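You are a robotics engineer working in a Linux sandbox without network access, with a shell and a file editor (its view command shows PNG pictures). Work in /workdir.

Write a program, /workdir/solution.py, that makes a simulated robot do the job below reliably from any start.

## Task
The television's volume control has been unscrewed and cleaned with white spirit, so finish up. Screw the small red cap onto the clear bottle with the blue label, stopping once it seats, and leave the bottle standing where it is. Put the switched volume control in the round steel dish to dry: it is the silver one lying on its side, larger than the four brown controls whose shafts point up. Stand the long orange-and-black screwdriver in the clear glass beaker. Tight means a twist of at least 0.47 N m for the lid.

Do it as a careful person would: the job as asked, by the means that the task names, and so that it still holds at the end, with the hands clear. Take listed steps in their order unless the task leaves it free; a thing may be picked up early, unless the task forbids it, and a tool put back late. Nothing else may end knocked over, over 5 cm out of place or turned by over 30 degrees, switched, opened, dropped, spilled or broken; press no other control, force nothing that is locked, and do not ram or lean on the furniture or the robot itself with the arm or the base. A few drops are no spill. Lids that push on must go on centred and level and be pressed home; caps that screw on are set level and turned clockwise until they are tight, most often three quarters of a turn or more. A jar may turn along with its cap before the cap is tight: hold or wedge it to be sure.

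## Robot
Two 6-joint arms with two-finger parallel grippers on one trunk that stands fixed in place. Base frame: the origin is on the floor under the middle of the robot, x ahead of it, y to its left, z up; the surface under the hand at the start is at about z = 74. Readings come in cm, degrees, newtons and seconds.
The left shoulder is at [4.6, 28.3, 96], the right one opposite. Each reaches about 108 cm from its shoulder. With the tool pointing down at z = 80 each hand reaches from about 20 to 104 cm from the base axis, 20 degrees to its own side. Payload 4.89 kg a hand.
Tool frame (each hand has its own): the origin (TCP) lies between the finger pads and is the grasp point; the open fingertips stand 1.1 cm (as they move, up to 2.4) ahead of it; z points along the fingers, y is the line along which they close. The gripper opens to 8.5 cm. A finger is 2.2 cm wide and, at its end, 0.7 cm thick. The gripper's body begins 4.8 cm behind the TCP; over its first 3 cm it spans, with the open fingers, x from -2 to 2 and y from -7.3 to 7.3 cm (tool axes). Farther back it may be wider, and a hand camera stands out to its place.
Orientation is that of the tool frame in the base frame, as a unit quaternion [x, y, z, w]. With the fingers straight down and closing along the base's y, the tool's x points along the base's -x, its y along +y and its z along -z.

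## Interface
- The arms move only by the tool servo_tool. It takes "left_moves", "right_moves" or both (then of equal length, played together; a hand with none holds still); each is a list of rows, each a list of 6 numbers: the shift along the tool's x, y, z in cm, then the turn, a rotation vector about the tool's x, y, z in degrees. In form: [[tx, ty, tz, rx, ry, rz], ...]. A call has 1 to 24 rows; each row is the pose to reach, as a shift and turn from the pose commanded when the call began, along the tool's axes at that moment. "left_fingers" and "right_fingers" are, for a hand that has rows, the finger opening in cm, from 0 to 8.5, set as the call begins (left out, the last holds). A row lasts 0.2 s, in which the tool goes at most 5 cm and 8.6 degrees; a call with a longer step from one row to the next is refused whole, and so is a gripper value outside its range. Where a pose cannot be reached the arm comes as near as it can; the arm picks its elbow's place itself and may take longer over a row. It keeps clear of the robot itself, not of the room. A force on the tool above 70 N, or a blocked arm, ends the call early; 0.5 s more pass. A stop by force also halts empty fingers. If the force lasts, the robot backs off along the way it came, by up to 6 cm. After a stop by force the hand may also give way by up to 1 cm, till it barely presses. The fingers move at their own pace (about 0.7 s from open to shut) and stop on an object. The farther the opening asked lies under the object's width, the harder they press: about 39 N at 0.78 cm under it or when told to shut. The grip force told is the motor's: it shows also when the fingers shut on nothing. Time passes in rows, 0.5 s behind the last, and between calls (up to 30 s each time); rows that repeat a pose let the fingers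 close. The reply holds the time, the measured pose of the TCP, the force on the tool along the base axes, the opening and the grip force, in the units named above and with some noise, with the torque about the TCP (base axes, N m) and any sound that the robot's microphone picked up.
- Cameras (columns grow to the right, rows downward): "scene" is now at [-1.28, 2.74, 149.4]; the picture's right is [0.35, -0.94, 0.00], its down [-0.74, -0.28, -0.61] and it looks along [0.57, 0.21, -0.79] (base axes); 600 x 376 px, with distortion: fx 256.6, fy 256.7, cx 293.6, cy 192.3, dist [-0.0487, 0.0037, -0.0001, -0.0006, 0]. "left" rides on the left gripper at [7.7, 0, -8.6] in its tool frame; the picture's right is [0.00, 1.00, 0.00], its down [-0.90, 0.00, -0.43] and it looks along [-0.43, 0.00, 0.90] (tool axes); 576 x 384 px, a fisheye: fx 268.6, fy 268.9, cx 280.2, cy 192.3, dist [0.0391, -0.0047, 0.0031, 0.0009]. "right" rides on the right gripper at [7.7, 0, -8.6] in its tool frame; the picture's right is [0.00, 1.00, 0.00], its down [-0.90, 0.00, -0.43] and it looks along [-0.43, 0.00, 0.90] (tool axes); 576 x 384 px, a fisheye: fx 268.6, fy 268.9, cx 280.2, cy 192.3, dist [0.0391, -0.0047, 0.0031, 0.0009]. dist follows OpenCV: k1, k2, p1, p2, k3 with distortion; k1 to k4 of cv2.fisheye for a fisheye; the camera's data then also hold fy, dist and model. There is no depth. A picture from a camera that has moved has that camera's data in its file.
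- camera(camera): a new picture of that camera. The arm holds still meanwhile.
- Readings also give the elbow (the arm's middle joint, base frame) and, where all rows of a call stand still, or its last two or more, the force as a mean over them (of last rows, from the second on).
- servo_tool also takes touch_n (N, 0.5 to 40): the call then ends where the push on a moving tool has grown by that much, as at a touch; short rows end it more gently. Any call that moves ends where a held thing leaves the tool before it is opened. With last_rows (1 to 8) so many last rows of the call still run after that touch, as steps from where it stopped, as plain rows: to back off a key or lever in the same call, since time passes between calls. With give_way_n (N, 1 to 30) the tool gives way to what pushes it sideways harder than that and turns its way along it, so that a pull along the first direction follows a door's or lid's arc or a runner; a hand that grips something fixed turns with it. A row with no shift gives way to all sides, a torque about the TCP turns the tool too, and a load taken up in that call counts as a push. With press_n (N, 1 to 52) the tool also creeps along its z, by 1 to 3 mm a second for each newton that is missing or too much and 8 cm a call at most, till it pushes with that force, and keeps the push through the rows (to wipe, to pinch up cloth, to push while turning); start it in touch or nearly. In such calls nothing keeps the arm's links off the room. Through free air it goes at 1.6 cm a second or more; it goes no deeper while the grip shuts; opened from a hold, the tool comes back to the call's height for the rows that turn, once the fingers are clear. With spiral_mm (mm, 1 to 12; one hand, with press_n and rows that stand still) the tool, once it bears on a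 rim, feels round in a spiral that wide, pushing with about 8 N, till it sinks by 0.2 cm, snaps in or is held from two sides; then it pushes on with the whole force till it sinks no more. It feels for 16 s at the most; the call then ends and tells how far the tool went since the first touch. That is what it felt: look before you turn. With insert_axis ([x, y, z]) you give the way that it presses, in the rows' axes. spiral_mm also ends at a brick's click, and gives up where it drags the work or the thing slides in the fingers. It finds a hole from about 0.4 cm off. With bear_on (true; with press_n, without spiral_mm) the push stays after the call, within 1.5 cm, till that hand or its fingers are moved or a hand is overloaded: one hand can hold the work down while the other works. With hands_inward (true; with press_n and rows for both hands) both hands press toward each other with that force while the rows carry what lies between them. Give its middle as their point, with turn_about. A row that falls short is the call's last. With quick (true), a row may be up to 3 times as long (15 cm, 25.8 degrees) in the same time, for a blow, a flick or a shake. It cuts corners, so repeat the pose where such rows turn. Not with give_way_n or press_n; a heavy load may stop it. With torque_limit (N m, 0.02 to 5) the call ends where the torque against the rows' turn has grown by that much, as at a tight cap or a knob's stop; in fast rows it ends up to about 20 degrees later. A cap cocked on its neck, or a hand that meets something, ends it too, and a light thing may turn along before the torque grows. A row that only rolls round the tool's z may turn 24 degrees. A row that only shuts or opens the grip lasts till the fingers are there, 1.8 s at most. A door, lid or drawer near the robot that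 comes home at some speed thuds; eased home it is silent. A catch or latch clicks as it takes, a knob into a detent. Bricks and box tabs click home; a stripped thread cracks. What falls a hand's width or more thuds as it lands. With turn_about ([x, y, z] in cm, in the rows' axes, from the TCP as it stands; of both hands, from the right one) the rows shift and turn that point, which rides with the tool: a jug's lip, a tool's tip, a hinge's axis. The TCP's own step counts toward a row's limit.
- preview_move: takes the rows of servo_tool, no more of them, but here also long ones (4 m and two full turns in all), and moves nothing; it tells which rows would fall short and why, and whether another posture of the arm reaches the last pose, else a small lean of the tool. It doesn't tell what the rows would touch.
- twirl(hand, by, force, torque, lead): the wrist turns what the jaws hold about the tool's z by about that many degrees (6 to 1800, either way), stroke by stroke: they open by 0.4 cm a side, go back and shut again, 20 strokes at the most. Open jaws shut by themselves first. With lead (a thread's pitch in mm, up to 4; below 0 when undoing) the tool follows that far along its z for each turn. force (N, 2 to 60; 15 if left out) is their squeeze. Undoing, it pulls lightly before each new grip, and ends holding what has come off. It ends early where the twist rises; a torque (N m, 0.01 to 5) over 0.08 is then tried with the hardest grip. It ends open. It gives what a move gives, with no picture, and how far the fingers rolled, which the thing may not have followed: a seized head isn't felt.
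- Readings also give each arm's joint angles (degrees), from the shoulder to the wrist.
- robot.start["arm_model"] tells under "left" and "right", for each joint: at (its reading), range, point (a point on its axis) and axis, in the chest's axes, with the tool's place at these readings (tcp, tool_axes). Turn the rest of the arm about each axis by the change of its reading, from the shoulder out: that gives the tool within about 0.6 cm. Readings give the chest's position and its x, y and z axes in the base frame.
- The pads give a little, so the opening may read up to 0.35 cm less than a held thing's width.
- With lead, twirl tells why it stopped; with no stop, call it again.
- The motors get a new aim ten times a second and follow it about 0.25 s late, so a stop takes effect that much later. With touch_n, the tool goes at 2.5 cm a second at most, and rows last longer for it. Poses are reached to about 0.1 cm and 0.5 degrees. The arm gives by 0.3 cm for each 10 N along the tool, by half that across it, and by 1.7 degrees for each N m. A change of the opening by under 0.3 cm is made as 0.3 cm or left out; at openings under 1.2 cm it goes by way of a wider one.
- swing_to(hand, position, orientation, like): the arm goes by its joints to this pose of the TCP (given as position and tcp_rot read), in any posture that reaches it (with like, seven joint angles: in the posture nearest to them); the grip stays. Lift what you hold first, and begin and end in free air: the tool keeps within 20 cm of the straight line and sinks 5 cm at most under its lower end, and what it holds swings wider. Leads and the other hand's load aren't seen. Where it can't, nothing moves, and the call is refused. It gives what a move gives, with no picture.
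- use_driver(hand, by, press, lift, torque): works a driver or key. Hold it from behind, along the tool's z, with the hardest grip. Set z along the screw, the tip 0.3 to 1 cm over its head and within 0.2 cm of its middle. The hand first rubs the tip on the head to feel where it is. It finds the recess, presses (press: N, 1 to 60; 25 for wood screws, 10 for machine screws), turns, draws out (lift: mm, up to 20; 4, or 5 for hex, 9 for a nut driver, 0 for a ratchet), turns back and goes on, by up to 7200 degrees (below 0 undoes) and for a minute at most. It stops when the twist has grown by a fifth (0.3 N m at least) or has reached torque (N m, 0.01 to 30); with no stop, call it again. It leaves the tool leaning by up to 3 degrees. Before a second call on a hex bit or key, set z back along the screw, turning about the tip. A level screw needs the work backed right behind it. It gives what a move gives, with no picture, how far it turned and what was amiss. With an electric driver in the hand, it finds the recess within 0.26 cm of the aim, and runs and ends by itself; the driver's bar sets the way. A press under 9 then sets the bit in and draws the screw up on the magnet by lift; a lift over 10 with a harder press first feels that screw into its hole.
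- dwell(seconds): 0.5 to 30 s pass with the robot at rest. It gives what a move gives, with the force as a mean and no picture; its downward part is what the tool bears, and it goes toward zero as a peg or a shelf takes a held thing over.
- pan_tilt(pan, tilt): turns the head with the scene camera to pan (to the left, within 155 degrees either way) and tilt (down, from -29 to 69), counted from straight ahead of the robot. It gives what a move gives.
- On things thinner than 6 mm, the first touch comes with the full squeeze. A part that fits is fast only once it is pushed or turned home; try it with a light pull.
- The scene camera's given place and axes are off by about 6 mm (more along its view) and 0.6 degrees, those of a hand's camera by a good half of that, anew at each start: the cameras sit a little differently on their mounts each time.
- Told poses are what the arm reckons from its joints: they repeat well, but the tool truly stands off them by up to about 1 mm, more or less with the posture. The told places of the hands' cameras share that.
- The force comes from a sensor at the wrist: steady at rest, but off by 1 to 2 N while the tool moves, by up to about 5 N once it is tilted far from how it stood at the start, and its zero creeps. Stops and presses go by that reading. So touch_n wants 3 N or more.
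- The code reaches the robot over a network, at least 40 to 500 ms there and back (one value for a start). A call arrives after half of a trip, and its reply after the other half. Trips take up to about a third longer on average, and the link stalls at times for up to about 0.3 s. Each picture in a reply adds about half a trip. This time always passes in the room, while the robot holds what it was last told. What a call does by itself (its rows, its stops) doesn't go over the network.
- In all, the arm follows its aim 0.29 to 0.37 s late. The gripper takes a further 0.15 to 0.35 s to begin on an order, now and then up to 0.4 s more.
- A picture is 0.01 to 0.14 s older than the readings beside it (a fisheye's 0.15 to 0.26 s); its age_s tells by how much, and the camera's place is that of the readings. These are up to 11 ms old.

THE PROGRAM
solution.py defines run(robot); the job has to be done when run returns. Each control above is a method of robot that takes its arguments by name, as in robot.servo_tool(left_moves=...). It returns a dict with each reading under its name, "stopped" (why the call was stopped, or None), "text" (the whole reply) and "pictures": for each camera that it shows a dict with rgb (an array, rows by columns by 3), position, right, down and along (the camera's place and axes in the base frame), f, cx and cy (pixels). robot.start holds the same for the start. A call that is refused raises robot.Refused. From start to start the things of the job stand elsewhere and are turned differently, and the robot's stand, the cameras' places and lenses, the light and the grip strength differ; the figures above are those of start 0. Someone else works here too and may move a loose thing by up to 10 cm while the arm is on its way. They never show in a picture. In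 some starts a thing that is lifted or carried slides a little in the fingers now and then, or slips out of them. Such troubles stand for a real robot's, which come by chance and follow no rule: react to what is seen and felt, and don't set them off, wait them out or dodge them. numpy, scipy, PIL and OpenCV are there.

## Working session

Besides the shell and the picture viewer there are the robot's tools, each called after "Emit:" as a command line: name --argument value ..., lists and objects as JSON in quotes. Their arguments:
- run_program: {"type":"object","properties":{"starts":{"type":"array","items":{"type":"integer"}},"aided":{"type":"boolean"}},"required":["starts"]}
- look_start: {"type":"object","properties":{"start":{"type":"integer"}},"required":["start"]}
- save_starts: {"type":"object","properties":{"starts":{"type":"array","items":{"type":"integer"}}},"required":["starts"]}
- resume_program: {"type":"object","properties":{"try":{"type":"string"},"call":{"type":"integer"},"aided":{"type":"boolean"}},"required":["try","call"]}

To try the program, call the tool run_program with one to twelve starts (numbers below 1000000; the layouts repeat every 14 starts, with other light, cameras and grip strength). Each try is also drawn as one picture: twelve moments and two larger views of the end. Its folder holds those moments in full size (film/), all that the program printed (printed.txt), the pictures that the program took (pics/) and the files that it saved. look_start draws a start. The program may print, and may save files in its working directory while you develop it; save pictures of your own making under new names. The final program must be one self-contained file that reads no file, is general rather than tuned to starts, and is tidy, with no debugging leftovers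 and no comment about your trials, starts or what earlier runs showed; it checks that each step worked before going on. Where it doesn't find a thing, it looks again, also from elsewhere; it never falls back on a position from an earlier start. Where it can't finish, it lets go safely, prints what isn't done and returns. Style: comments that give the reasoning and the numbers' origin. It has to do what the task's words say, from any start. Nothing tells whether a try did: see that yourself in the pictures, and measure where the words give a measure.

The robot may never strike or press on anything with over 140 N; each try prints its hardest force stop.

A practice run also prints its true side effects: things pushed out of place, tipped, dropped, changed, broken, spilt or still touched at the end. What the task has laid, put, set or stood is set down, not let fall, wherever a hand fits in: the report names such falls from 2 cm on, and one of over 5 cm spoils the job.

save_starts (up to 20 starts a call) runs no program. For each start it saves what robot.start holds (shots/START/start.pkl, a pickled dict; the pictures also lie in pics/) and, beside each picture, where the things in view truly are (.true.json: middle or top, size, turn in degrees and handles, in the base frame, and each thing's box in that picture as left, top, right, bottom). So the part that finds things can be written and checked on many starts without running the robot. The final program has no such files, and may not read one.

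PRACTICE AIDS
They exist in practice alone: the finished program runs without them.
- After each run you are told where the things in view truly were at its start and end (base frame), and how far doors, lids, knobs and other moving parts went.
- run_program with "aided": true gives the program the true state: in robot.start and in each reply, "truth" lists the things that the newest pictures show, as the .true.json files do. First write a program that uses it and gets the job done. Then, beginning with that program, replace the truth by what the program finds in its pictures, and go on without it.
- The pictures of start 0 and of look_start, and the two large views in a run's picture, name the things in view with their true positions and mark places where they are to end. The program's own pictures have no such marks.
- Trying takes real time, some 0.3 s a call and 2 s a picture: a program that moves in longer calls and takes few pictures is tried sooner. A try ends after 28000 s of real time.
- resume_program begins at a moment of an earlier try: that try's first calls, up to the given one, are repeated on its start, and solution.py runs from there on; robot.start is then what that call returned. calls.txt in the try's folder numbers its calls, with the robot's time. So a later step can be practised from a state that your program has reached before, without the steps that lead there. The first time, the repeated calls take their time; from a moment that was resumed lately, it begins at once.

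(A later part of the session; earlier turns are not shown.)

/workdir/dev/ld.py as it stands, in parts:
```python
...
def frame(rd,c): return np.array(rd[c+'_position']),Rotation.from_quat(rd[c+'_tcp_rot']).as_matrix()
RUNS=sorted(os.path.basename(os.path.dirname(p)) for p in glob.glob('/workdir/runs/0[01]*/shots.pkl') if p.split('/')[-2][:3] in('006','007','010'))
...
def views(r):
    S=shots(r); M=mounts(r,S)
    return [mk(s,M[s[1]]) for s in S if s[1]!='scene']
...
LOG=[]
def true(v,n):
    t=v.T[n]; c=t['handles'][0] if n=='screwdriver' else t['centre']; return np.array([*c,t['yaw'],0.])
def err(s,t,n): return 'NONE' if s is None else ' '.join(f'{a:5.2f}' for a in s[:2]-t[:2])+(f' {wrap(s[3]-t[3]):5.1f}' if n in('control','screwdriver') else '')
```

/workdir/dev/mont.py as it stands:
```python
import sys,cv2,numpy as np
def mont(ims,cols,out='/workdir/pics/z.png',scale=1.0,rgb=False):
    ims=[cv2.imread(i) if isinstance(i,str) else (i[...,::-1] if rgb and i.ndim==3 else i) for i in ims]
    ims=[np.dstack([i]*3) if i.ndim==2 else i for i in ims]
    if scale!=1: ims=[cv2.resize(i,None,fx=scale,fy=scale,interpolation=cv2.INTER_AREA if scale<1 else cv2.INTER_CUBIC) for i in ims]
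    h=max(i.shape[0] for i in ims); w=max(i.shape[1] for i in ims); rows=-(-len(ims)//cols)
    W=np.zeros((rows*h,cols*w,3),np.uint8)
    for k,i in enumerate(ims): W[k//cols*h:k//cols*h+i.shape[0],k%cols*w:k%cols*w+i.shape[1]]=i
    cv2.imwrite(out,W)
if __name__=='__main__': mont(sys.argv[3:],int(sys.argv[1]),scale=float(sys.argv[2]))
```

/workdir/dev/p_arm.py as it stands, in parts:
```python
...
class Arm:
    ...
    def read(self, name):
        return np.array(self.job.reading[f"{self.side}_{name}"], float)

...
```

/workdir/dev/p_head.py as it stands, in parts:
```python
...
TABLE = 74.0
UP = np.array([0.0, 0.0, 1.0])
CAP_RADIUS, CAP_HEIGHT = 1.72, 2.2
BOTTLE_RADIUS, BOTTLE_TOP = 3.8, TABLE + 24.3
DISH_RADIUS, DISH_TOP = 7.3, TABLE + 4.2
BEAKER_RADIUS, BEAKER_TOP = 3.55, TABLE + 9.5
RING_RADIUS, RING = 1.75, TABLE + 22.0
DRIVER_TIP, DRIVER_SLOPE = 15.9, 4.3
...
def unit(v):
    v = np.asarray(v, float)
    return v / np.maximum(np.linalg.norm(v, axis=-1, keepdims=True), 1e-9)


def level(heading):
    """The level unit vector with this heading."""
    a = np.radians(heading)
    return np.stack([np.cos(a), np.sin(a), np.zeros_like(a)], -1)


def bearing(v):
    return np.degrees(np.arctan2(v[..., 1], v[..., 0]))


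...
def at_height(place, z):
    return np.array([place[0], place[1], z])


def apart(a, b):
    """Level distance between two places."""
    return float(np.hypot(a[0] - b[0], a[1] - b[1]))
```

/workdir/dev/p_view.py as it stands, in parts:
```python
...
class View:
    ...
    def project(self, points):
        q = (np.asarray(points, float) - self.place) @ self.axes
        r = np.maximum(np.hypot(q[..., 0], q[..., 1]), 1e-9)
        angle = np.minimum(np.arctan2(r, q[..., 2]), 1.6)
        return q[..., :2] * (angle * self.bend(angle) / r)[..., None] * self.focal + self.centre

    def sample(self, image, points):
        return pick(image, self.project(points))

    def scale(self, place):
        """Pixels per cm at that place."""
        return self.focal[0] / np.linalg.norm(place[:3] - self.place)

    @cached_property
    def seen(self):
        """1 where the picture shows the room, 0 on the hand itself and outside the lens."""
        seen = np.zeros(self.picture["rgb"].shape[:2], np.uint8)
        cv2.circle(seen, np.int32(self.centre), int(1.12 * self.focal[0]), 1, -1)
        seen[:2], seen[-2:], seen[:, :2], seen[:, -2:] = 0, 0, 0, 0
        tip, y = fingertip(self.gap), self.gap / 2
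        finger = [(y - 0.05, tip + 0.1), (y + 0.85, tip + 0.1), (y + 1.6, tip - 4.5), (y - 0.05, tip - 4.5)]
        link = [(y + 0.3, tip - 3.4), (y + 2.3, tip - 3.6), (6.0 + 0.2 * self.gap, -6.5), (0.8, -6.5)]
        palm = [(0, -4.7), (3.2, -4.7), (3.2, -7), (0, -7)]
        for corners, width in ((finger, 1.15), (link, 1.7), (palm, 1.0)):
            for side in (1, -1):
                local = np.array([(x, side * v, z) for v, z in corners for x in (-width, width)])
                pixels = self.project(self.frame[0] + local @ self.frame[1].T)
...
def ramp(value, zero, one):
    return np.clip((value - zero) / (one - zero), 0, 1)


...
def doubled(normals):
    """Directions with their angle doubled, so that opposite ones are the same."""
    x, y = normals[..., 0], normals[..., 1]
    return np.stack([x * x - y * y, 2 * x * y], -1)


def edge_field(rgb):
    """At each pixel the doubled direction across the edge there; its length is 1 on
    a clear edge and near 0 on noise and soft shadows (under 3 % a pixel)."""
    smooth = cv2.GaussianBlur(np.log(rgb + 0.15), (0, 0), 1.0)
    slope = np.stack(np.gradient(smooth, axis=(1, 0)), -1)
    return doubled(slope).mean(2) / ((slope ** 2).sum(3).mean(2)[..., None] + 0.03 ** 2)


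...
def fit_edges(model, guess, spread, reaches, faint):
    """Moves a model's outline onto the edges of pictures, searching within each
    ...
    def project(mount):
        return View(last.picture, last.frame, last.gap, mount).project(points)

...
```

View /workdir/pics/z.png

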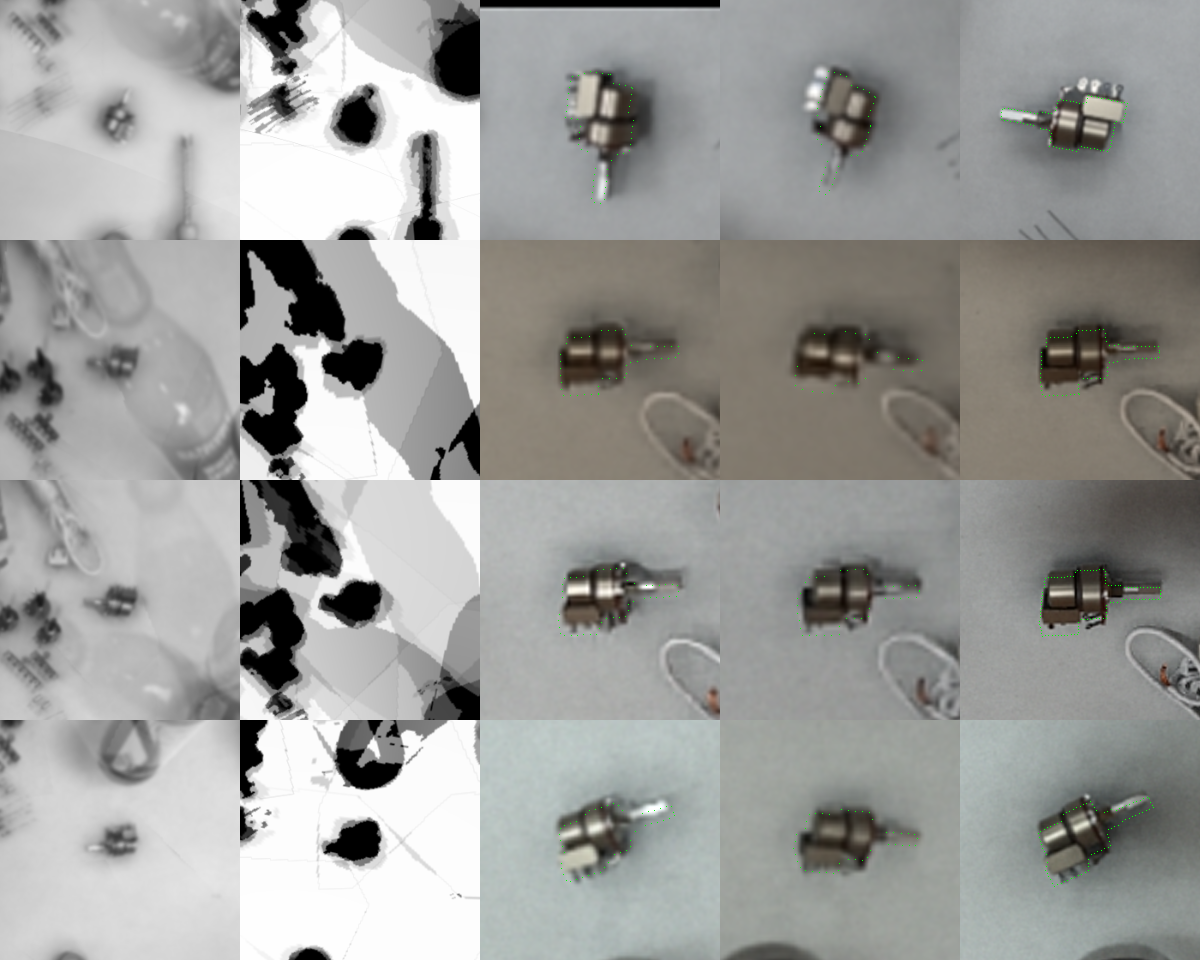

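```bash
cd /workdir/dev; cp p_find.py old_find.py; cat > p_find.py <<'E'


# ---------------------------------------------------------------- finding the things

def outline(view, shape, state):
    """Points of the shape (own frame) on its visible outline, and their normals in the picture."""
    hulls = []
    for part in shape:
        pixels = view.project(placed(part, state))
        corners = cv2.convexHull(pixels.astype(np.float32), returnPoints=False)[:, 0]
        way = np.roll(pixels[corners], -1, axis=0) - pixels[corners]
        hulls.append((part[corners], pixels[corners], way, unit(way[:, ::-1] * (1, -1))))
    points, normals = [], []
    for index, (corners, _, way, outward) in enumerate(hulls):
        length = np.append(0, np.cumsum(np.linalg.norm(way, axis=1)))
        at = np.interp(np.arange(0, length[-1], max(2.0, length[-1] / 80)), length, np.arange(len(length)))
        edge = at.astype(int) % len(corners)
        along = corners[edge] + (at % 1)[:, None] * (np.roll(corners, -1, axis=0) - corners)[edge]
        pixels = view.project(placed(along, state))
        keep = pick(view.seen, pixels - 2 * outward[edge]) > 0.99
        for _, others, _, facing in hulls[:index] + hulls[index + 1:]:
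            keep &= ((pixels[:, None] - others) * facing).sum(2).max(1) > 1.0
        points.append(along[keep])
        normals.append(outward[edge][keep])
    return np.concatenate(points), np.concatenate(normals)


def fit_shape(views, shape, guess, spread, image="rgb"):
    """The state at which the shape's outline fits the pictures best, and the share of it that fits.
    `spread` says how far it may be from the guess: along its yaw, across, up, in yaw and in pitch."""
    guess, basis = np.array(guess, float), np.eye(5)
    basis[:2, :3] = level(guess[3] + np.array([0, 90]))

    def model(change):
        outlines = [(view, *outline(view, shape, guess + change @ basis)) for view in views]
        return [(getattr(view, image), normals,
                 lambda c, view=view, points=points: view.project(placed(points, guess + c @ basis)))
                for view, points, normals in outlines]

    first = max(3.0, 0.5 * views[0].scale(guess))
    change, share = fit_edges(model, np.zeros(5), spread, (first, max(2.5, first / 2), 2.5, 2), 0.025)
    return guess + change @ basis, share


def edge_match(views, shape, state, shifts=((0, 0, 0),)):
    """How well edges in the pictures run along the shape's outline (1 at best), for each shift."""
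    matches = [np.zeros((len(shifts), 0))]
    for view in views:
        points, normals = outline(view, shape, state)
        found = view.sample(view.edges, placed(points, state) + np.array(shifts)[:, None])
        matches.append((found * doubled(normals)).sum(2))
    matches = np.concatenate(matches, 1)
    # A few points of a mostly hidden outline prove little.
    return matches.sum(1) / max(matches.shape[1], 40)


def clearest(views, place, count):
    """The views that show this place best: unhidden, near and from above."""
    around = place[:3] + 2.5 * level(np.arange(0, 360, 45))
    worth = [view.sample(view.seen, around).mean() ** 3 * view.scale(place) * unit(view.place - place[:3])[2]
             for view in views]
    return [views[i] for i in np.argsort(worth)[::-1][:count] if worth[i] >= 0.5 * max(worth)]


class Sheet:
    """A part of the bench as seen straight from above, put together from several views."""

    def __init__(self, middle, half, step):
        self.step, self.low = step, np.subtract(middle[:2], half)
        high = np.add(middle[:2], half)
        self.xy = np.stack(np.meshgrid(*(np.arange(a, b, step) for a, b in zip(self.low, high)),
                                       indexing="ij"), -1)

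    def at(self, z):
        return np.dstack([self.xy, np.full(self.xy.shape[:2], z)])

    def layers(self, views, z):
        """For each view its pixels of the plane at this height, and their weight: steep views count most."""
        points = self.at(z)
        for view in views:
            pixels = view.project(points)
            yield view, pixels, pick(view.seen, pixels) * unit(view.place - points)[..., 2].clip(0) ** 4

    def means(self, views, z, *names):
        sums, total = 0, 0.001
        for view, pixels, weight in self.layers(views, z):
            sums = sums + weight * np.array([pick(getattr(view, name), pixels) for name in names])
            total = total + weight
        return sums / total

    def most(self, views, z, name):
        return np.max([view.sample(getattr(view, name), self.at(z)) for view in views], axis=0)

    def spots(self, outer):
        steps = np.arange(-round(outer / self.step), round(outer / self.step) + 1) * self.step
        return np.stack(np.meshgrid(steps, steps), -1)

    def round_mean(self, image, inner, outer):
        """The mean over a ring about each place."""
        radius = np.linalg.norm(self.spots(outer), axis=-1)
        kernel = ((radius >= inner) & (radius <= outer)).astype(np.float32)
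        return cv2.filter2D(image, -1, kernel / kernel.sum())

    def alone(self, views, z, inner, outer):
        """How much of a ring about each place is bare bench, of what is in view of it."""
        bare, seen = (self.round_mean(self.most(views, z, name), inner, outer) for name in ("bare", "seen"))
        return bare / np.maximum(seen, 0.5)

    def peaks(self, score, least, count):
        """The best places, at least 2 cm apart."""
        top = (score >= least) & (score == ndimage.maximum_filter(score, int(4 / self.step)))
        places = []
        for place in self.xy[top][np.argsort(-score[top])]:
            if all(apart(place, other) > 2 for other in places) and len(places) < count:
                places.append(place)
        return places

    def pick(self, image, points):
        return pick(image, ((points[..., :2] - self.low) / self.step)[..., ::-1])


def rim_score(views, sheet, radius, top):
    """For each place how well edges run along a level rim of this radius and height about it."""
    field, total = 0, 0.001
    for view, pixels, weight in sheet.layers(views, top):
        weight = cv2.erode(weight, np.ones((5, 5)))
        field, total = field + weight[..., None] * edge_field(pick(view.rgb, pixels)), total + weight
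    spots = sheet.spots(radius + 0.6)
    ring = np.exp(-0.5 * ((np.linalg.norm(spots, axis=-1) - radius) / 0.16) ** 2)
    kernel = doubled(unit(spots)) * (ring / ring.sum())[..., None]
    votes = sum(cv2.filter2D(field[..., i] / total, -1, kernel[..., i]) for i in (0, 1))
    # The hand may hide up to half of the rim.
    return votes / np.maximum(cv2.filter2D(1 - 0.001 / total, -1, ring / ring.sum()), 0.5)


def find_dish(views, sheet):
    """A rim of the dish's size; it scores over 0.55, chance edges under 0.4."""
    score = rim_score(views, sheet, DISH_RADIUS, DISH_TOP)
    LOG.append([round(float(sheet.pick(score, p)), 2) for p in sheet.peaks(score, 0, 2)])
    return next((np.array([*place, DISH_TOP, 0, 90]) for place in sheet.peaks(score, 0.45, 1)), None)


def find_beaker(views, sheet):
    """Of the glass only the rim shows well. Round things among the clutter
    can look like it, but do not stand on bare bench."""
    score = rim_score(views, sheet, BEAKER_RADIUS, BEAKER_TOP) * ramp(sheet.alone(views, TABLE, 0, 5.5), 0.1, 0.5)
    LOG.append([round(float(sheet.pick(score, p)), 2) for p in sheet.peaks(score, 0, 2)])
    return next((np.array([*place, BEAKER_TOP, 0, 90]) for place in sheet.peaks(score, 0.45, 1)), None)


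def band_colour(view, image, middles, radius, heights):
    """For upright round bands about these middles: the image's mean on the side that
    faces the camera, and how much of that side is in view."""
    toward = bearing(view.place[:2] - middles)[..., None] + np.linspace(-80, 80, 17)
    points = np.dstack([middles, np.zeros(middles.shape[:2])])[:, :, None] + radius * level(toward)
    pixels = view.project(points[..., None, :] + np.outer(heights, UP))
    seen = pick(view.seen, pixels)
    return (pick(image, pixels) * seen).mean((2, 3)), seen.mean((2, 3))


def find_bottle(views, sheet):
    """The label's blue top edge and, above it, the red ring that the cap has left on the neck."""
    every = max(1, round(0.6 / sheet.step))
    middles, score = sheet.xy[::every, ::every], 1.0
    for name, radius, height in (("blue", BOTTLE_RADIUS, TABLE + 13.2), ("red", RING_RADIUS, RING)):
        found = [band_colour(view, cv2.GaussianBlur(getattr(view, name), (0, 0), 1.5), middles, radius, [height])
                 for view in views]
        colour, seen = np.sum(found, axis=0)
        score = score * np.sqrt(np.maximum(colour, 0) / (seen + 0.3))
    best = np.unravel_index(score.argmax(), score.shape)
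    LOG.append([round(float(a), 2) for a in (score[best], score[np.linalg.norm(middles - middles[best], axis=-1) > 4].max())])
    return np.array([*middles[best], BOTTLE_TOP, 0, 90]) if score[best] > 0.15 else None


def find_neck(view, near):
    """The bottle's exact place from a close view of its red ring."""
    for half, step, image in ((2.5, 0.1, view.red), (0.25, 0.015, view.redness)):
        middles = Sheet(near, half, step).xy
        score, _ = band_colour(view, image, middles, RING_RADIUS, RING + np.array([-0.12, 0, 0.12]))
        near = middles[np.unravel_index(score.argmax(), score.shape)]
        LOG.append(round(float(score.max()), 2))
        if image is view.red and score.max() < 0.45:
            return None
    return np.array([*near, BOTTLE_TOP, 0, 90])


def find_cap(views, sheet, floor=TABLE):
    """The cap on end or on its side."""
    red, = sheet.means(views, floor + 1.4, "red")
    for place in sheet.peaks(sheet.round_mean(red, 0, 1.8), 0.4, 3):
        best = clearest(views, at_height(place, floor + 1), 2)
        guesses = [((*place, floor + CAP_HEIGHT / 2, 0, 90), (1, 1, 0, 0, 0))]
        guesses += [((*place, floor + CAP_RADIUS, yaw, 0), (1, 1, 0, 45, 0)) for yaw in range(0, 360, 45)]
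        fits = []
        for guess, spread in guesses:
            fits.append(fit_shape(best, CAP, guess, spread, "not_red"))
            if fits[0][1] > 0.9:
                break
        state, share = max(fits, key=lambda fit: fit[1])
        LOG.append([round(fits[0][1], 2), round(max([f[1] for f in fits[1:]], default=0), 2)])
        if share > 0.55:
            return state
    return None


def find_screwdriver(views, sheet):
    """Orange neck, black grip and orange butt in a row, with light bench on both sides."""
    orange, light = sheet.means(views, TABLE + 1.8, "orange", "light")
    options = []
    for neck in sheet.peaks(sheet.round_mean(orange, 0, 1.0) - sheet.round_mean(orange, 2.2, 3), 0.15, 10):
        for yaw in range(0, 360, 5):
            state = np.array([*(neck - 4.5 * level(yaw)[:2]), TABLE + 1.5, yaw, -DRIVER_SLOPE])

            def mean(image, xs, ys):
                return sheet.pick(image, placed(list(product(xs, ys, [0])), state)).mean()

            beside = np.mean([mean(light, (-2, 0, 2), [y]) for y in (-2.9, 2.9)])
            dark = np.clip(beside - mean(light, (-1.8, 0, 1.8), (-0.6, 0.6)), 0, 1)
            options.append((dark * mean(orange, (-4, -3.5), (-0.9, 0, 0.9)), state))
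    options.sort(key=lambda option: -option[0])
    if not options or options[0][0] < 0.1:
        LOG.append(options[0][0] if options else None)
        return None
    # Neck and butt look alike: the shaft's outline tells which end is which.
    state = options[0][1]
    turned = np.array([*placed([0.8, 0, 0], state)[:2], state[2], state[3] + 180, state[4]])
    best = clearest(views, state, 2)
    fits = [fit_shape(best, SCREWDRIVER, guess + (0, 0, 0, turn, 0), (1, 1, 0, 8, 0))[0]
            for guess in (state, turned) for turn in (-3, 0, 3)]
    matches = [edge_match(best, SCREWDRIVER, fit)[0] for fit in fits]
    LOG.append([round(float(a), 2) for a in (options[0][0], max([o[0] for o in options if apart(o[1], state) > 4], default=0), max(matches[:3]), max(matches[3:]))])
    return fits[np.argmax(matches)] if max(matches) > 0.3 else None


def match_control(views, place, reach):
    """The control's best fit, lying either side up, within reach of this place; and its edge match."""
    steps = np.arange(-reach, reach + 0.01, 0.15 + 0.03 * reach)
    shifts = [(x, y, 0) for x, y in product(steps, steps) if np.hypot(x, y) <= reach]
    tries = []
    for yaw, pitch in product(range(0, 360, 12), (0, 180)):
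        state = np.array([*place, yaw, pitch])
        match = edge_match(views, CONTROL, state, shifts)
        tries.append((match.max(), state + (*shifts[match.argmax()], 0, 0)))
    state, _ = fit_shape(views, CONTROL, max(tries, key=lambda one: one[0])[1], (0.3, 0.3, 0, 6, 0))
    return state, edge_match(views, CONTROL, state)[0]


def find_control(views, sheet):
    """A lump of the control's size that lies by itself and has its outline, shaft and all."""
    z = TABLE + 1.2
    red, orange = sheet.means(views, z, "red", "orange")
    solid = sheet.most(views, z, "seen") - sheet.most(views, z, "bare") - red - orange
    lump = sheet.round_mean(solid, 0, 1.7) * sheet.alone(views, z, 3.2, 4.7)
    options = []
    for place in sheet.peaks(lump, 0.4, 6):
        place = at_height(place, z)
        state, match = match_control(clearest(views, place, 2), place, 1.2)
        options.append((match * sheet.pick(lump, state), match, float(sheet.pick(lump, state)), state))
    options.sort(key=lambda option: -option[0])
    LOG.append(options)
    return options[0][-1] if options and options[0][0] > 0.25 else None
E
python - <<'E'
import re
s=open('/workdir/dev/p_view.py').read()
s=s.replace('''    @cached_property
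    def red(self):''','''    @cached_property
    def not_red(self):
        return -self.redness

    @cached_property
    def red(self):''')
open('/workdir/dev/p_view.py','w').write(s)
s=open('/workdir/dev/p_head.py').read()
s=s.replace("BEAKER_RADIUS, BEAKER_TOP = 3.55, TABLE + 9.5","BEAKER_RADIUS, BEAKER_TOP = 3.45, TABLE + 9.3")
s+='''

# ---------------------------------------------------------------- the things
# A thing's state is [x, y, z, yaw, pitch]: its middle and the direction of its own x axis.
# Its shape is a list of convex parts, each a cloud of points; sizes are from close pictures.

def lathe(profile, y=0.0):
    """A part that is round about the x axis, from its (x, radius) pairs."""
    return np.array([(x, y + r * c, r * s) for x, r in profile for c, s, _ in level(np.arange(0, 360, 12))])


# The cap's x runs from its mouth to its top.
CAP = [lathe([(-1.1, CAP_RADIUS), (0.85, CAP_RADIUS), (1.1, 1.5)])]
# The control's x runs along its shaft: two cans, bush, shaft and the switch box beside them.
CONTROL = [lathe([(-0.15, 1.2), (1.25, 1.2)], 0.35), lathe([(-1.65, 0.92), (-0.15, 0.92)], 0.35),
           lathe([(1.25, 0.42), (2.0, 0.42)], 0.35), lathe([(2.0, 0.3), (3.9, 0.3)], 0.35),
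           np.array(list(product((-2.0, -0.15), (-1.25, -0.3), (-1.15, 1.15))))]
# The screwdriver's x runs from the middle of its handle to its tip.
SCREWDRIVER = [lathe([(-4.6, 0.5), (-4.35, 1.1), (-3.8, 1.5), (-3, 1.63), (0, 1.6), (1.5, 1.52),
                      (2.5, 1.38), (3.4, 1.15)]),
               lathe([(3.4, 1.13), (4.9, 1.3), (5.4, 1.13), (5.8, 0.55)]),
               lathe([(5.8, 0.3), (15.2, 0.3), (DRIVER_TIP, 0.12)])]
# Balls [x, y, z, radius] that cover the things that get carried.
BALLS = {"cap": np.array([(0, 0, 0, 1.9)]), "control": np.array([(-0.3, 0, 0, 2.1), (2.8, 0.3, 0, 1.1)]),
         "screwdriver": np.array([(x, 0, 0, 1.7) for x in np.arange(-3, 4.6, 1.5)]
                                 + [(x, 0, 0, 0.6) for x in np.arange(6.5, DRIVER_TIP)])}


def placed(points, state):
    """Points of a thing's own frame in the base frame."""
    pitch, side = np.radians(state[4]), level(state[3] + 90)
    along = level(state[3]) * np.cos(pitch) + UP * np.sin(pitch)
    return state[:3] + np.asarray(points, float) @ np.array([along, side, np.cross(along, side)])
'''
open('/workdir/dev/p_head.py','w').write(s)
E
cat > t13.py <<'E'
exec(open('ld.py').read())
def fmt(n,t):
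    if n!='control': return str(LOG)
    return ' '.join(f'{"*" if apart(o[-1],t)<1.5 else ""}{np.round(o[:-1],2)}' for o in LOG[0][:3])
for n in sys.argv[1].split(','):
  for r in RUNS:
    V=views(r); S=[v for v in V if v.tag=='survey']; last=[v for v in V if n in v.T and v.tag not in ('start','survey')][0]; t=true(last,n); LOG.clear(); t0=time.time()
    s=globals()['find_'+n](S,Sheet((80,-5),(42,65),0.2)); line=f'{n[:4]} {r[9:]:3} {err(s,t,n)} {fmt(n,t)} {time.time()-t0:.1f}s'
    C=[v for v in V if v.tag in (n,'above '+n,'over '+n) or (n,v.tag)==('bottle','neck')]
    if C:
        LOG.clear(); t=true(C[0],n); s=globals()['find_'+n](C[:1],Sheet(t,14,0.1)) if C[0].tag!='neck' else find_neck(C[0],t+(.73,.41,0,0,0)); line+=f' | {err(s,t,n)} {fmt(n,t)}'
    print(line,flush=True)
E
(python t13.py control > /tmp/a.txt 2>&1 &  python t13.py beaker,screwdriver > /tmp/b.txt 2>&1; wait); cat /tmp/a.txt /tmp/b.txt | cut -c1-200
```

```text
cont 2   -0.46 -0.04  -1.9 *[0.37 0.43 0.87] [0.24 0.38 0.64] [0.2  0.25 0.77] 5.2s | -0.43  0.05  -1.1 *[0.41 0.47 0.88] [0.24 0.36 0.67] [0.21 0.26 0.8 ]
cont 0    0.18  0.00   0.8 *[0.44 0.45 0.97] [0.23 0.3  0.77] [0.2  0.26 0.78] 5.2s |  0.19  0.01   0.6 *[0.4  0.41 0.98] [0.15 0.25 0.61] [0.12 0.22 0.54]
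cont 4   -0.10 -0.16   2.0 *[0.48 0.5  0.95] [0.26 0.32 0.81] [0.23 0.37 0.62] 4.5s | -0.01 -0.02   1.1 *[0.52 0.54 0.97] [0.25 0.26 0.97] [0.22 0.32 0.68]
cont 5   -0.14  0.10   4.0 *[0.43 0.44 0.98] [0.21 0.3  0.71] [0.19 0.25 0.77] 4.9s | -0.29 -0.32 -176.4 *[0.33 0.35 0.93] [0.16 0.27 0.6 ] [0.15 0.24 0.62]
cont 8   -0.32 -0.15   0.9 *[0.37 0.38 0.98] [0.21 0.28 0.76] [0.19 0.25 0.76] 6.6s | -0.24 -0.05   0.1 *[0.39 0.39 0.98] [0.25 0.34 0.74] [0.2  0.36 0.55]
cont 14   0.12 -0.26  -0.2 *[0.34 0.35 0.99] [0.2  0.27 0.75] [0.18 0.27 0.67] 6.3s |  0.16 -0.14   0.6 *[0.61 0.63 0.97] [0.19 0.29 0.64] [0.16 0.31 0.51]
cont 15   0.31 -0.06   1.2 *[0.54 0.55 0.98] [0.26 0.34 0.77] [0.23 0.34 0.69] 6.4s |  0.20  0.17   0.5 *[0.6  0.62 0.96] [0.24 0.36 0.67] [0.18 0.27 0.66]
cont 17  -0.20  0.07   1.8 *[0.54 0.56 0.96] [0.23 0.3  0.77] [0.18 0.26 0.7 ] 5.8s |  0.06  0.99  -9.2 *[0.42 0.46 0.92] [0.17 0.24 0.72] [0.   0.33 0.  ]
cont 20  -0.11 -0.00  -0.4 *[0.44 0.45 0.97] [0.21 0.29 0.7 ] [0.18 0.3  0.61] 5.6s | -0.11  0.51   4.3 *[0.31 0.33 0.93] [0.23 0.29 0.8 ] [0.16 0.37 0.42]
cont 21  -0.13 -0.02   0.9 *[0.38 0.39 0.97] [0.25 0.35 0.73] [0.18 0.24 0.76] 5.0s | -0.02  0.22  -0.2 *[0.57 0.58 0.98] [0.18 0.31 0.57] [0.16 0.25 0.65]
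cont 23  -0.12  0.23   2.0 *[0.39 0.4  0.97] [0.19 0.27 0.72] [0.18 0.23 0.76] 5.3s | -0.06  0.36   0.3 *[0.47 0.51 0.92] [0.22 0.33 0.67] [0.21 0.29 0.74]
cont 24  -0.56  0.26   2.6 *[0.48 0.49 0.98] [0.22 0.33 0.65] [0.2  0.26 0.77] 5.6s | -0.41  0.21  -0.0 *[0.44 0.46 0.95] [0.2  0.31 0.64] [0.18 0.36 0.5 ]
cont 25  -0.25  0.25  -1.6 *[0.38 0.39 0.99] [0.23 0.31 0.75] [0.2  0.27 0.75] 5.6s |  0.01 -0.00  -1.1 *[0.57 0.59 0.96] [0.24 0.34 0.7 ] [0.11 0.25 0.45]
cont 26  -0.06  0.22   1.7 *[0.25 0.25 0.99] [0.25 0.35 0.72] [0.17 0.22 0.79] 5.2s |  0.11 -0.06  -0.6 *[0.58 0.6  0.98] [0.19 0.31 0.62] [0.13 0.25 0.5 ]
cont 27   0.16 -0.26  -1.9 *[0.39 0.4  0.98] [0.22 0.29 0.78] [0.21 0.32 0.65] 5.3s |  0.11 -0.31   0.2 *[0.6  0.62 0.97] [0.2  0.35 0.57] [0.14 0.24 0.57]
cont 30  -0.37  0.30   0.9 *[0.49 0.5  0.98] [0.38 0.46 0.82] [0.25 0.35 0.73] 8.8s | -0.31  0.17  -0.6 *[0.38 0.45 0.85] [0.22 0.39 0.56] [0.21 0.31 0.67]
cont 32  -0.16  0.15  -2.4 *[0.5  0.52 0.97] [0.27 0.34 0.8 ] [0.27 0.38 0.72] 6.6s | -0.05  0.07   0.6 *[0.45 0.48 0.96] [0.22 0.34 0.63] [0.21 0.38 0.56]
beak 2   -0.10 -0.20 [[0.67, 0.42]] 2.2s | NONE [[0.24, 0.24]]
beak 0    0.00  0.20 [[0.67, 0.34]] 2.0s | NONE [[0.28, 0.26]]
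beak 4    0.10  0.10 [[0.65, 0.39]] 1.8s | NONE [[0.32, 0.32]]
beak 5    0.40 -0.20 [[0.58, 0.42]] 1.9s | NONE [[0.31, 0.27]]
beak 8    0.20  0.10 [[0.77, 0.46]] 1.8s | NONE [[0.19, 0.19]]
beak 14   0.00 -0.20 [[0.6, 0.49]] 2.3s | -0.20 -0.10 [[0.71, 0.35]]
beak 15   0.00 -0.40 [[0.6, 0.45]] 2.3s | -0.10  0.00 [[0.72, 0.4]]
beak 17   0.00  0.00 [[0.61, 0.43]] 2.1s | -0.50  0.10 [[0.69, 0.37]]
beak 20   0.20  0.00 [[0.63, 0.49]] 1.9s | -0.10 -0.10 [[0.75, 0.2]]
beak 21   0.00  0.00 [[0.67, 0.47]] 2.3s | -0.30 -0.10 [[0.77, 0.32]]
beak 23   0.00  0.00 [[0.65, 0.51]] 2.4s | NONE [[0.41, 0.2]]
beak 24   0.40  0.00 [[0.63, 0.36]] 2.3s |  0.20  0.10 [[0.72, 0.43]]
beak 25   0.00 -0.10 [[0.68, 0.37]] 2.3s |  0.00 -0.20 [[0.74, 0.28]]
beak 26   0.10  0.00 [[0.63, 0.5]] 3.3s | NONE [[0.42, 0.3]]
beak 27   0.20 -0.40 [[0.67, 0.39]] 2.8s |  0.10 -0.10 [[0.8, 0.25]]
beak 30   0.10 -0.10 [[0.72, 0.44]] 3.5s | -0.20 -0.20 [[0.73, 0.26]]
beak 32   0.10 -0.10 [[0.63, 0.49]] 3.0s | NONE [[0.4, 0.34]]
scre 2   -0.10 -0.13   0.2 [[0.32, 0.16, 0.47, 0.78]] 2.4s | -0.08  0.05   0.4 [[0.34, 0.0, 0.34, 0.77]]
scre 0   -0.23 -0.10  -0.7 [[0.4, 0.1, 0.88, 0.33]] 2.9s | -0.15  0.05  -3.1 [[0.33, 0.0, 0.33, 0.62]]
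scre 4   -0.06 -0.05  -0.9 [[0.34, 0.09, 0.41, 0.7]] 2.1s |  0.03 -0.04  -0.6 [[0.32, 0.0, 0.27, 0.84]]
scre 5   -0.08 -0.04  -0.1 [[0.45, 0.12, 0.32, 0.91]] 2.2s |  0.07  0.11  -0.4 [[0.51, 0.0, 0.4, 0.9]]
scre 8   -0.35 -0.13  -0.6 [[0.47, 0.15, 0.39, 0.73]] 2.3s |  0.06  0.10  -0.4 [[0.48, 0.0, 0.89, 0.4]]
scre 14  -0.33 -0.25  -0.9 [[0.38, 0.13, 0.67, 0.3]] 2.4s | -0.24 -0.15  -1.0 [[0.44, 0.0, 0.33, 0.88]]
scre 15  -0.12 -0.20   0.1 [[0.35, 0.08, 0.68, 0.34]] 1.9s | -0.02 -0.15  -0.1 [[0.44, 0.0, 0.76, 0.3]]
scre 17  -0.20 -0.06   0.4 [[0.38, 0.09, 0.85, 0.45]] 2.2s | -0.15 -0.05  -0.1 [[0.46, 0.0, 0.33, 0.89]]
scre 20  -0.11 -0.15  -0.8 [[0.4, 0.11, 0.41, 0.75]] 2.1s | -0.17 -0.03  -0.6 [[0.42, 0.0, 0.31, 0.88]]
scre 21  -0.16  0.01   0.2 [[0.32, 0.05, 0.48, 0.74]] 2.2s | -0.06 -0.04   0.1 [[0.34, 0.0, 0.78, 0.36]]
scre 23  -0.04 -0.02  -0.3 [[0.35, 0.12, 0.86, 0.41]] 1.9s | -0.10 -0.10  -0.1 [[0.34, 0.0, 0.86, 0.34]]
scre 24  -0.03 -0.05  -0.9 [[0.4, 0.13, 0.32, 0.82]] 2.2s | -0.12 -0.06  -0.8 [[0.46, 0.0, 0.3, 0.86]]
scre 25   0.02 -0.19  -0.4 [[0.33, 0.11, 0.34, 0.64]] 2.0s | -0.04 -0.10  -0.3 [[0.42, 0.02, 0.18, 0.75]]
scre 26  -0.05  0.02  -0.3 [[0.39, 0.16, 0.8, 0.36]] 2.3s |  0.03 -0.01  -0.2 [[0.41, 0.0, 0.35, 0.87]]
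scre 27  -0.10 -0.10  -0.4 [[0.32, 0.1, 0.8, 0.38]] 1.9s | -0.07 -0.04  -0.7 [[0.29, 0.0, 0.89, 0.34]]
scre 30   0.01 -0.08  -1.1 [[0.34, 0.12, 0.75, 0.4]] 2.1s |  0.02 -0.13  -1.1 [[0.43, 0.0, 0.73, 0.43]]
scre 32  -0.19 -0.00  -0.5 [[0.28, 0.07, 0.32, 0.69]] 2.4s |  0.07 -0.10  -1.2 [[0.33, 0.0, 0.82, 0.33]]
```

```bash
cd /workdir/dev; cat > t16.py <<'E'
exec(open('ld.py').read())
for r in RUNS:
    V=views(r); S=[v for v in V if v.tag=='survey']
    sh=Sheet((80,-5),(42,65),0.2); v0=[v for v in V if 'beaker' in v.T and v.tag not in ('start','survey')][0]; t=true(v0,'beaker')
    out=[]
    C=[v for v in V if v.tag in ('beaker',) and v.cam=='right'][:1]
    for vs,sheet in ((S,sh),(C,Sheet(true(C[0],'beaker'),14,0.1))):
        if vs is C: t=true(C[0],'beaker')
        sc=rim_score(vs,sheet,BEAKER_RADIUS,BEAKER_TOP); P=sheet.peaks(sc,0,4)
        L=sheet.round_mean(sheet.means(vs,TABLE,'light')[0],0,3.4)
        L2=sheet.round_mean(sheet.means(vs,BEAKER_TOP,'light')[0],0,3.0)
        def who(p):
            d={n:apart(p,true(v0,n)) for n in v0.T if n!='shaft'}; n=min(d,key=d.get); return f'{n[:4]}{d[n]:.0f}' if d[n]<8 else f'{p[0]:.0f},{p[1]:.0f}'
        out.append(' '.join(f'{who(p)}:{float(sheet.pick(sc,p)):.2f}/{float(sheet.pick(L,p)):.2f}/{float(sheet.pick(L2,p)):.2f}' for p in P[:3 if vs is S else 2]))
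    print(r[9:],' | '.join(out))
E
python t16.py
```

```text
2 beak0:0.67/0.91/0.99 78,-51:0.42/1.18/0.51 118,-21:0.39/0.77/0.36 | beak0:0.74/0.91/0.88 scre3:0.24/0.63/0.52
0 beak0:0.67/0.91/0.91 115,-25:0.49/0.80/0.10 109,25:0.48/0.43/0.43 | beak0:0.77/0.97/0.89 bott3:0.28/0.94/0.87
4 111,30:0.71/0.56/0.50 beak0:0.65/0.92/0.97 115,-29:0.42/0.89/0.17 | beak0:0.75/0.90/0.91 scre2:0.32/0.71/0.71
5 beak0:0.58/0.87/0.90 111,34:0.52/0.54/0.70 119,21:0.46/0.51/0.42 | beak0:0.79/0.92/0.93 79,-41:0.31/0.77/0.83
8 beak0:0.77/0.71/0.73 111,-25:0.55/0.90/0.20 82,-47:0.35/0.92/0.49 | beak0:0.79/0.84/0.86 34,-24:0.20/0.38/0.20
14 beak0:0.60/0.94/1.01 77,-60:0.49/1.07/0.52 107,-52:0.38/0.60/0.78 | beak0:0.71/0.83/0.95 78,-27:0.35/1.06/0.58
15 beak0:0.60/0.96/0.99 78,-56:0.45/0.97/0.60 107,-47:0.45/0.66/0.87 | beak0:0.72/0.80/0.89 beak7:0.40/0.89/0.85
17 beak0:0.61/1.06/1.10 74,-64:0.43/0.99/0.53 49,34:0.35/0.75/0.57 | beak1:0.69/0.82/0.86 71,-45:0.37/0.94/0.86
20 beak0:0.63/0.81/0.88 78,-60:0.49/1.07/0.54 107,-52:0.37/0.63/0.81 | beak0:0.75/0.93/0.93 45,-12:0.25/0.29/0.22
21 beak0:0.67/0.96/1.00 78,-64:0.47/1.17/0.52 dish3:0.32/0.76/0.78 | beak0:0.77/0.87/0.95 77,-23:0.32/1.11/0.54
23 beak0:0.65/0.93/0.97 78,-60:0.51/1.06/0.53 108,-52:0.39/0.59/0.79 | beak0:0.76/1.11/1.00 46,-14:0.24/0.25/0.14
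24 beak0:0.63/0.94/0.98 82,-60:0.36/1.16/0.80 112,-52:0.36/0.71/0.75 | beak0:0.72/0.83/0.91 85,-52:0.43/1.08/0.27
25 beak0:0.68/0.99/1.03 122,-52:0.39/0.51/0.27 112,-52:0.37/0.66/0.76 | beak0:0.74/1.11/1.01 cap4:0.28/0.94/0.31
26 beak0:0.63/0.89/0.94 78,-60:0.50/1.07/0.53 dish4:0.39/0.67/0.59 | beak0:0.76/1.19/1.05 scre6:0.30/1.00/0.55
27 beak0:0.67/1.00/1.02 112,-52:0.39/0.70/0.84 82,-60:0.34/1.09/0.76 | beak0:0.80/0.83/0.95 bott1:0.27/0.43/0.56
30 beak0:0.72/1.03/1.04 107,-47:0.44/0.64/0.87 78,-56:0.41/0.92/0.59 | beak0:0.73/0.78/0.91 scre4:0.26/0.50/0.33
32 beak0:0.63/0.95/0.97 78,-64:0.49/1.04/0.50 dish2:0.33/0.79/0.82 | beak0:0.78/1.08/1.00 75,-36:0.34/0.98/0.53
```

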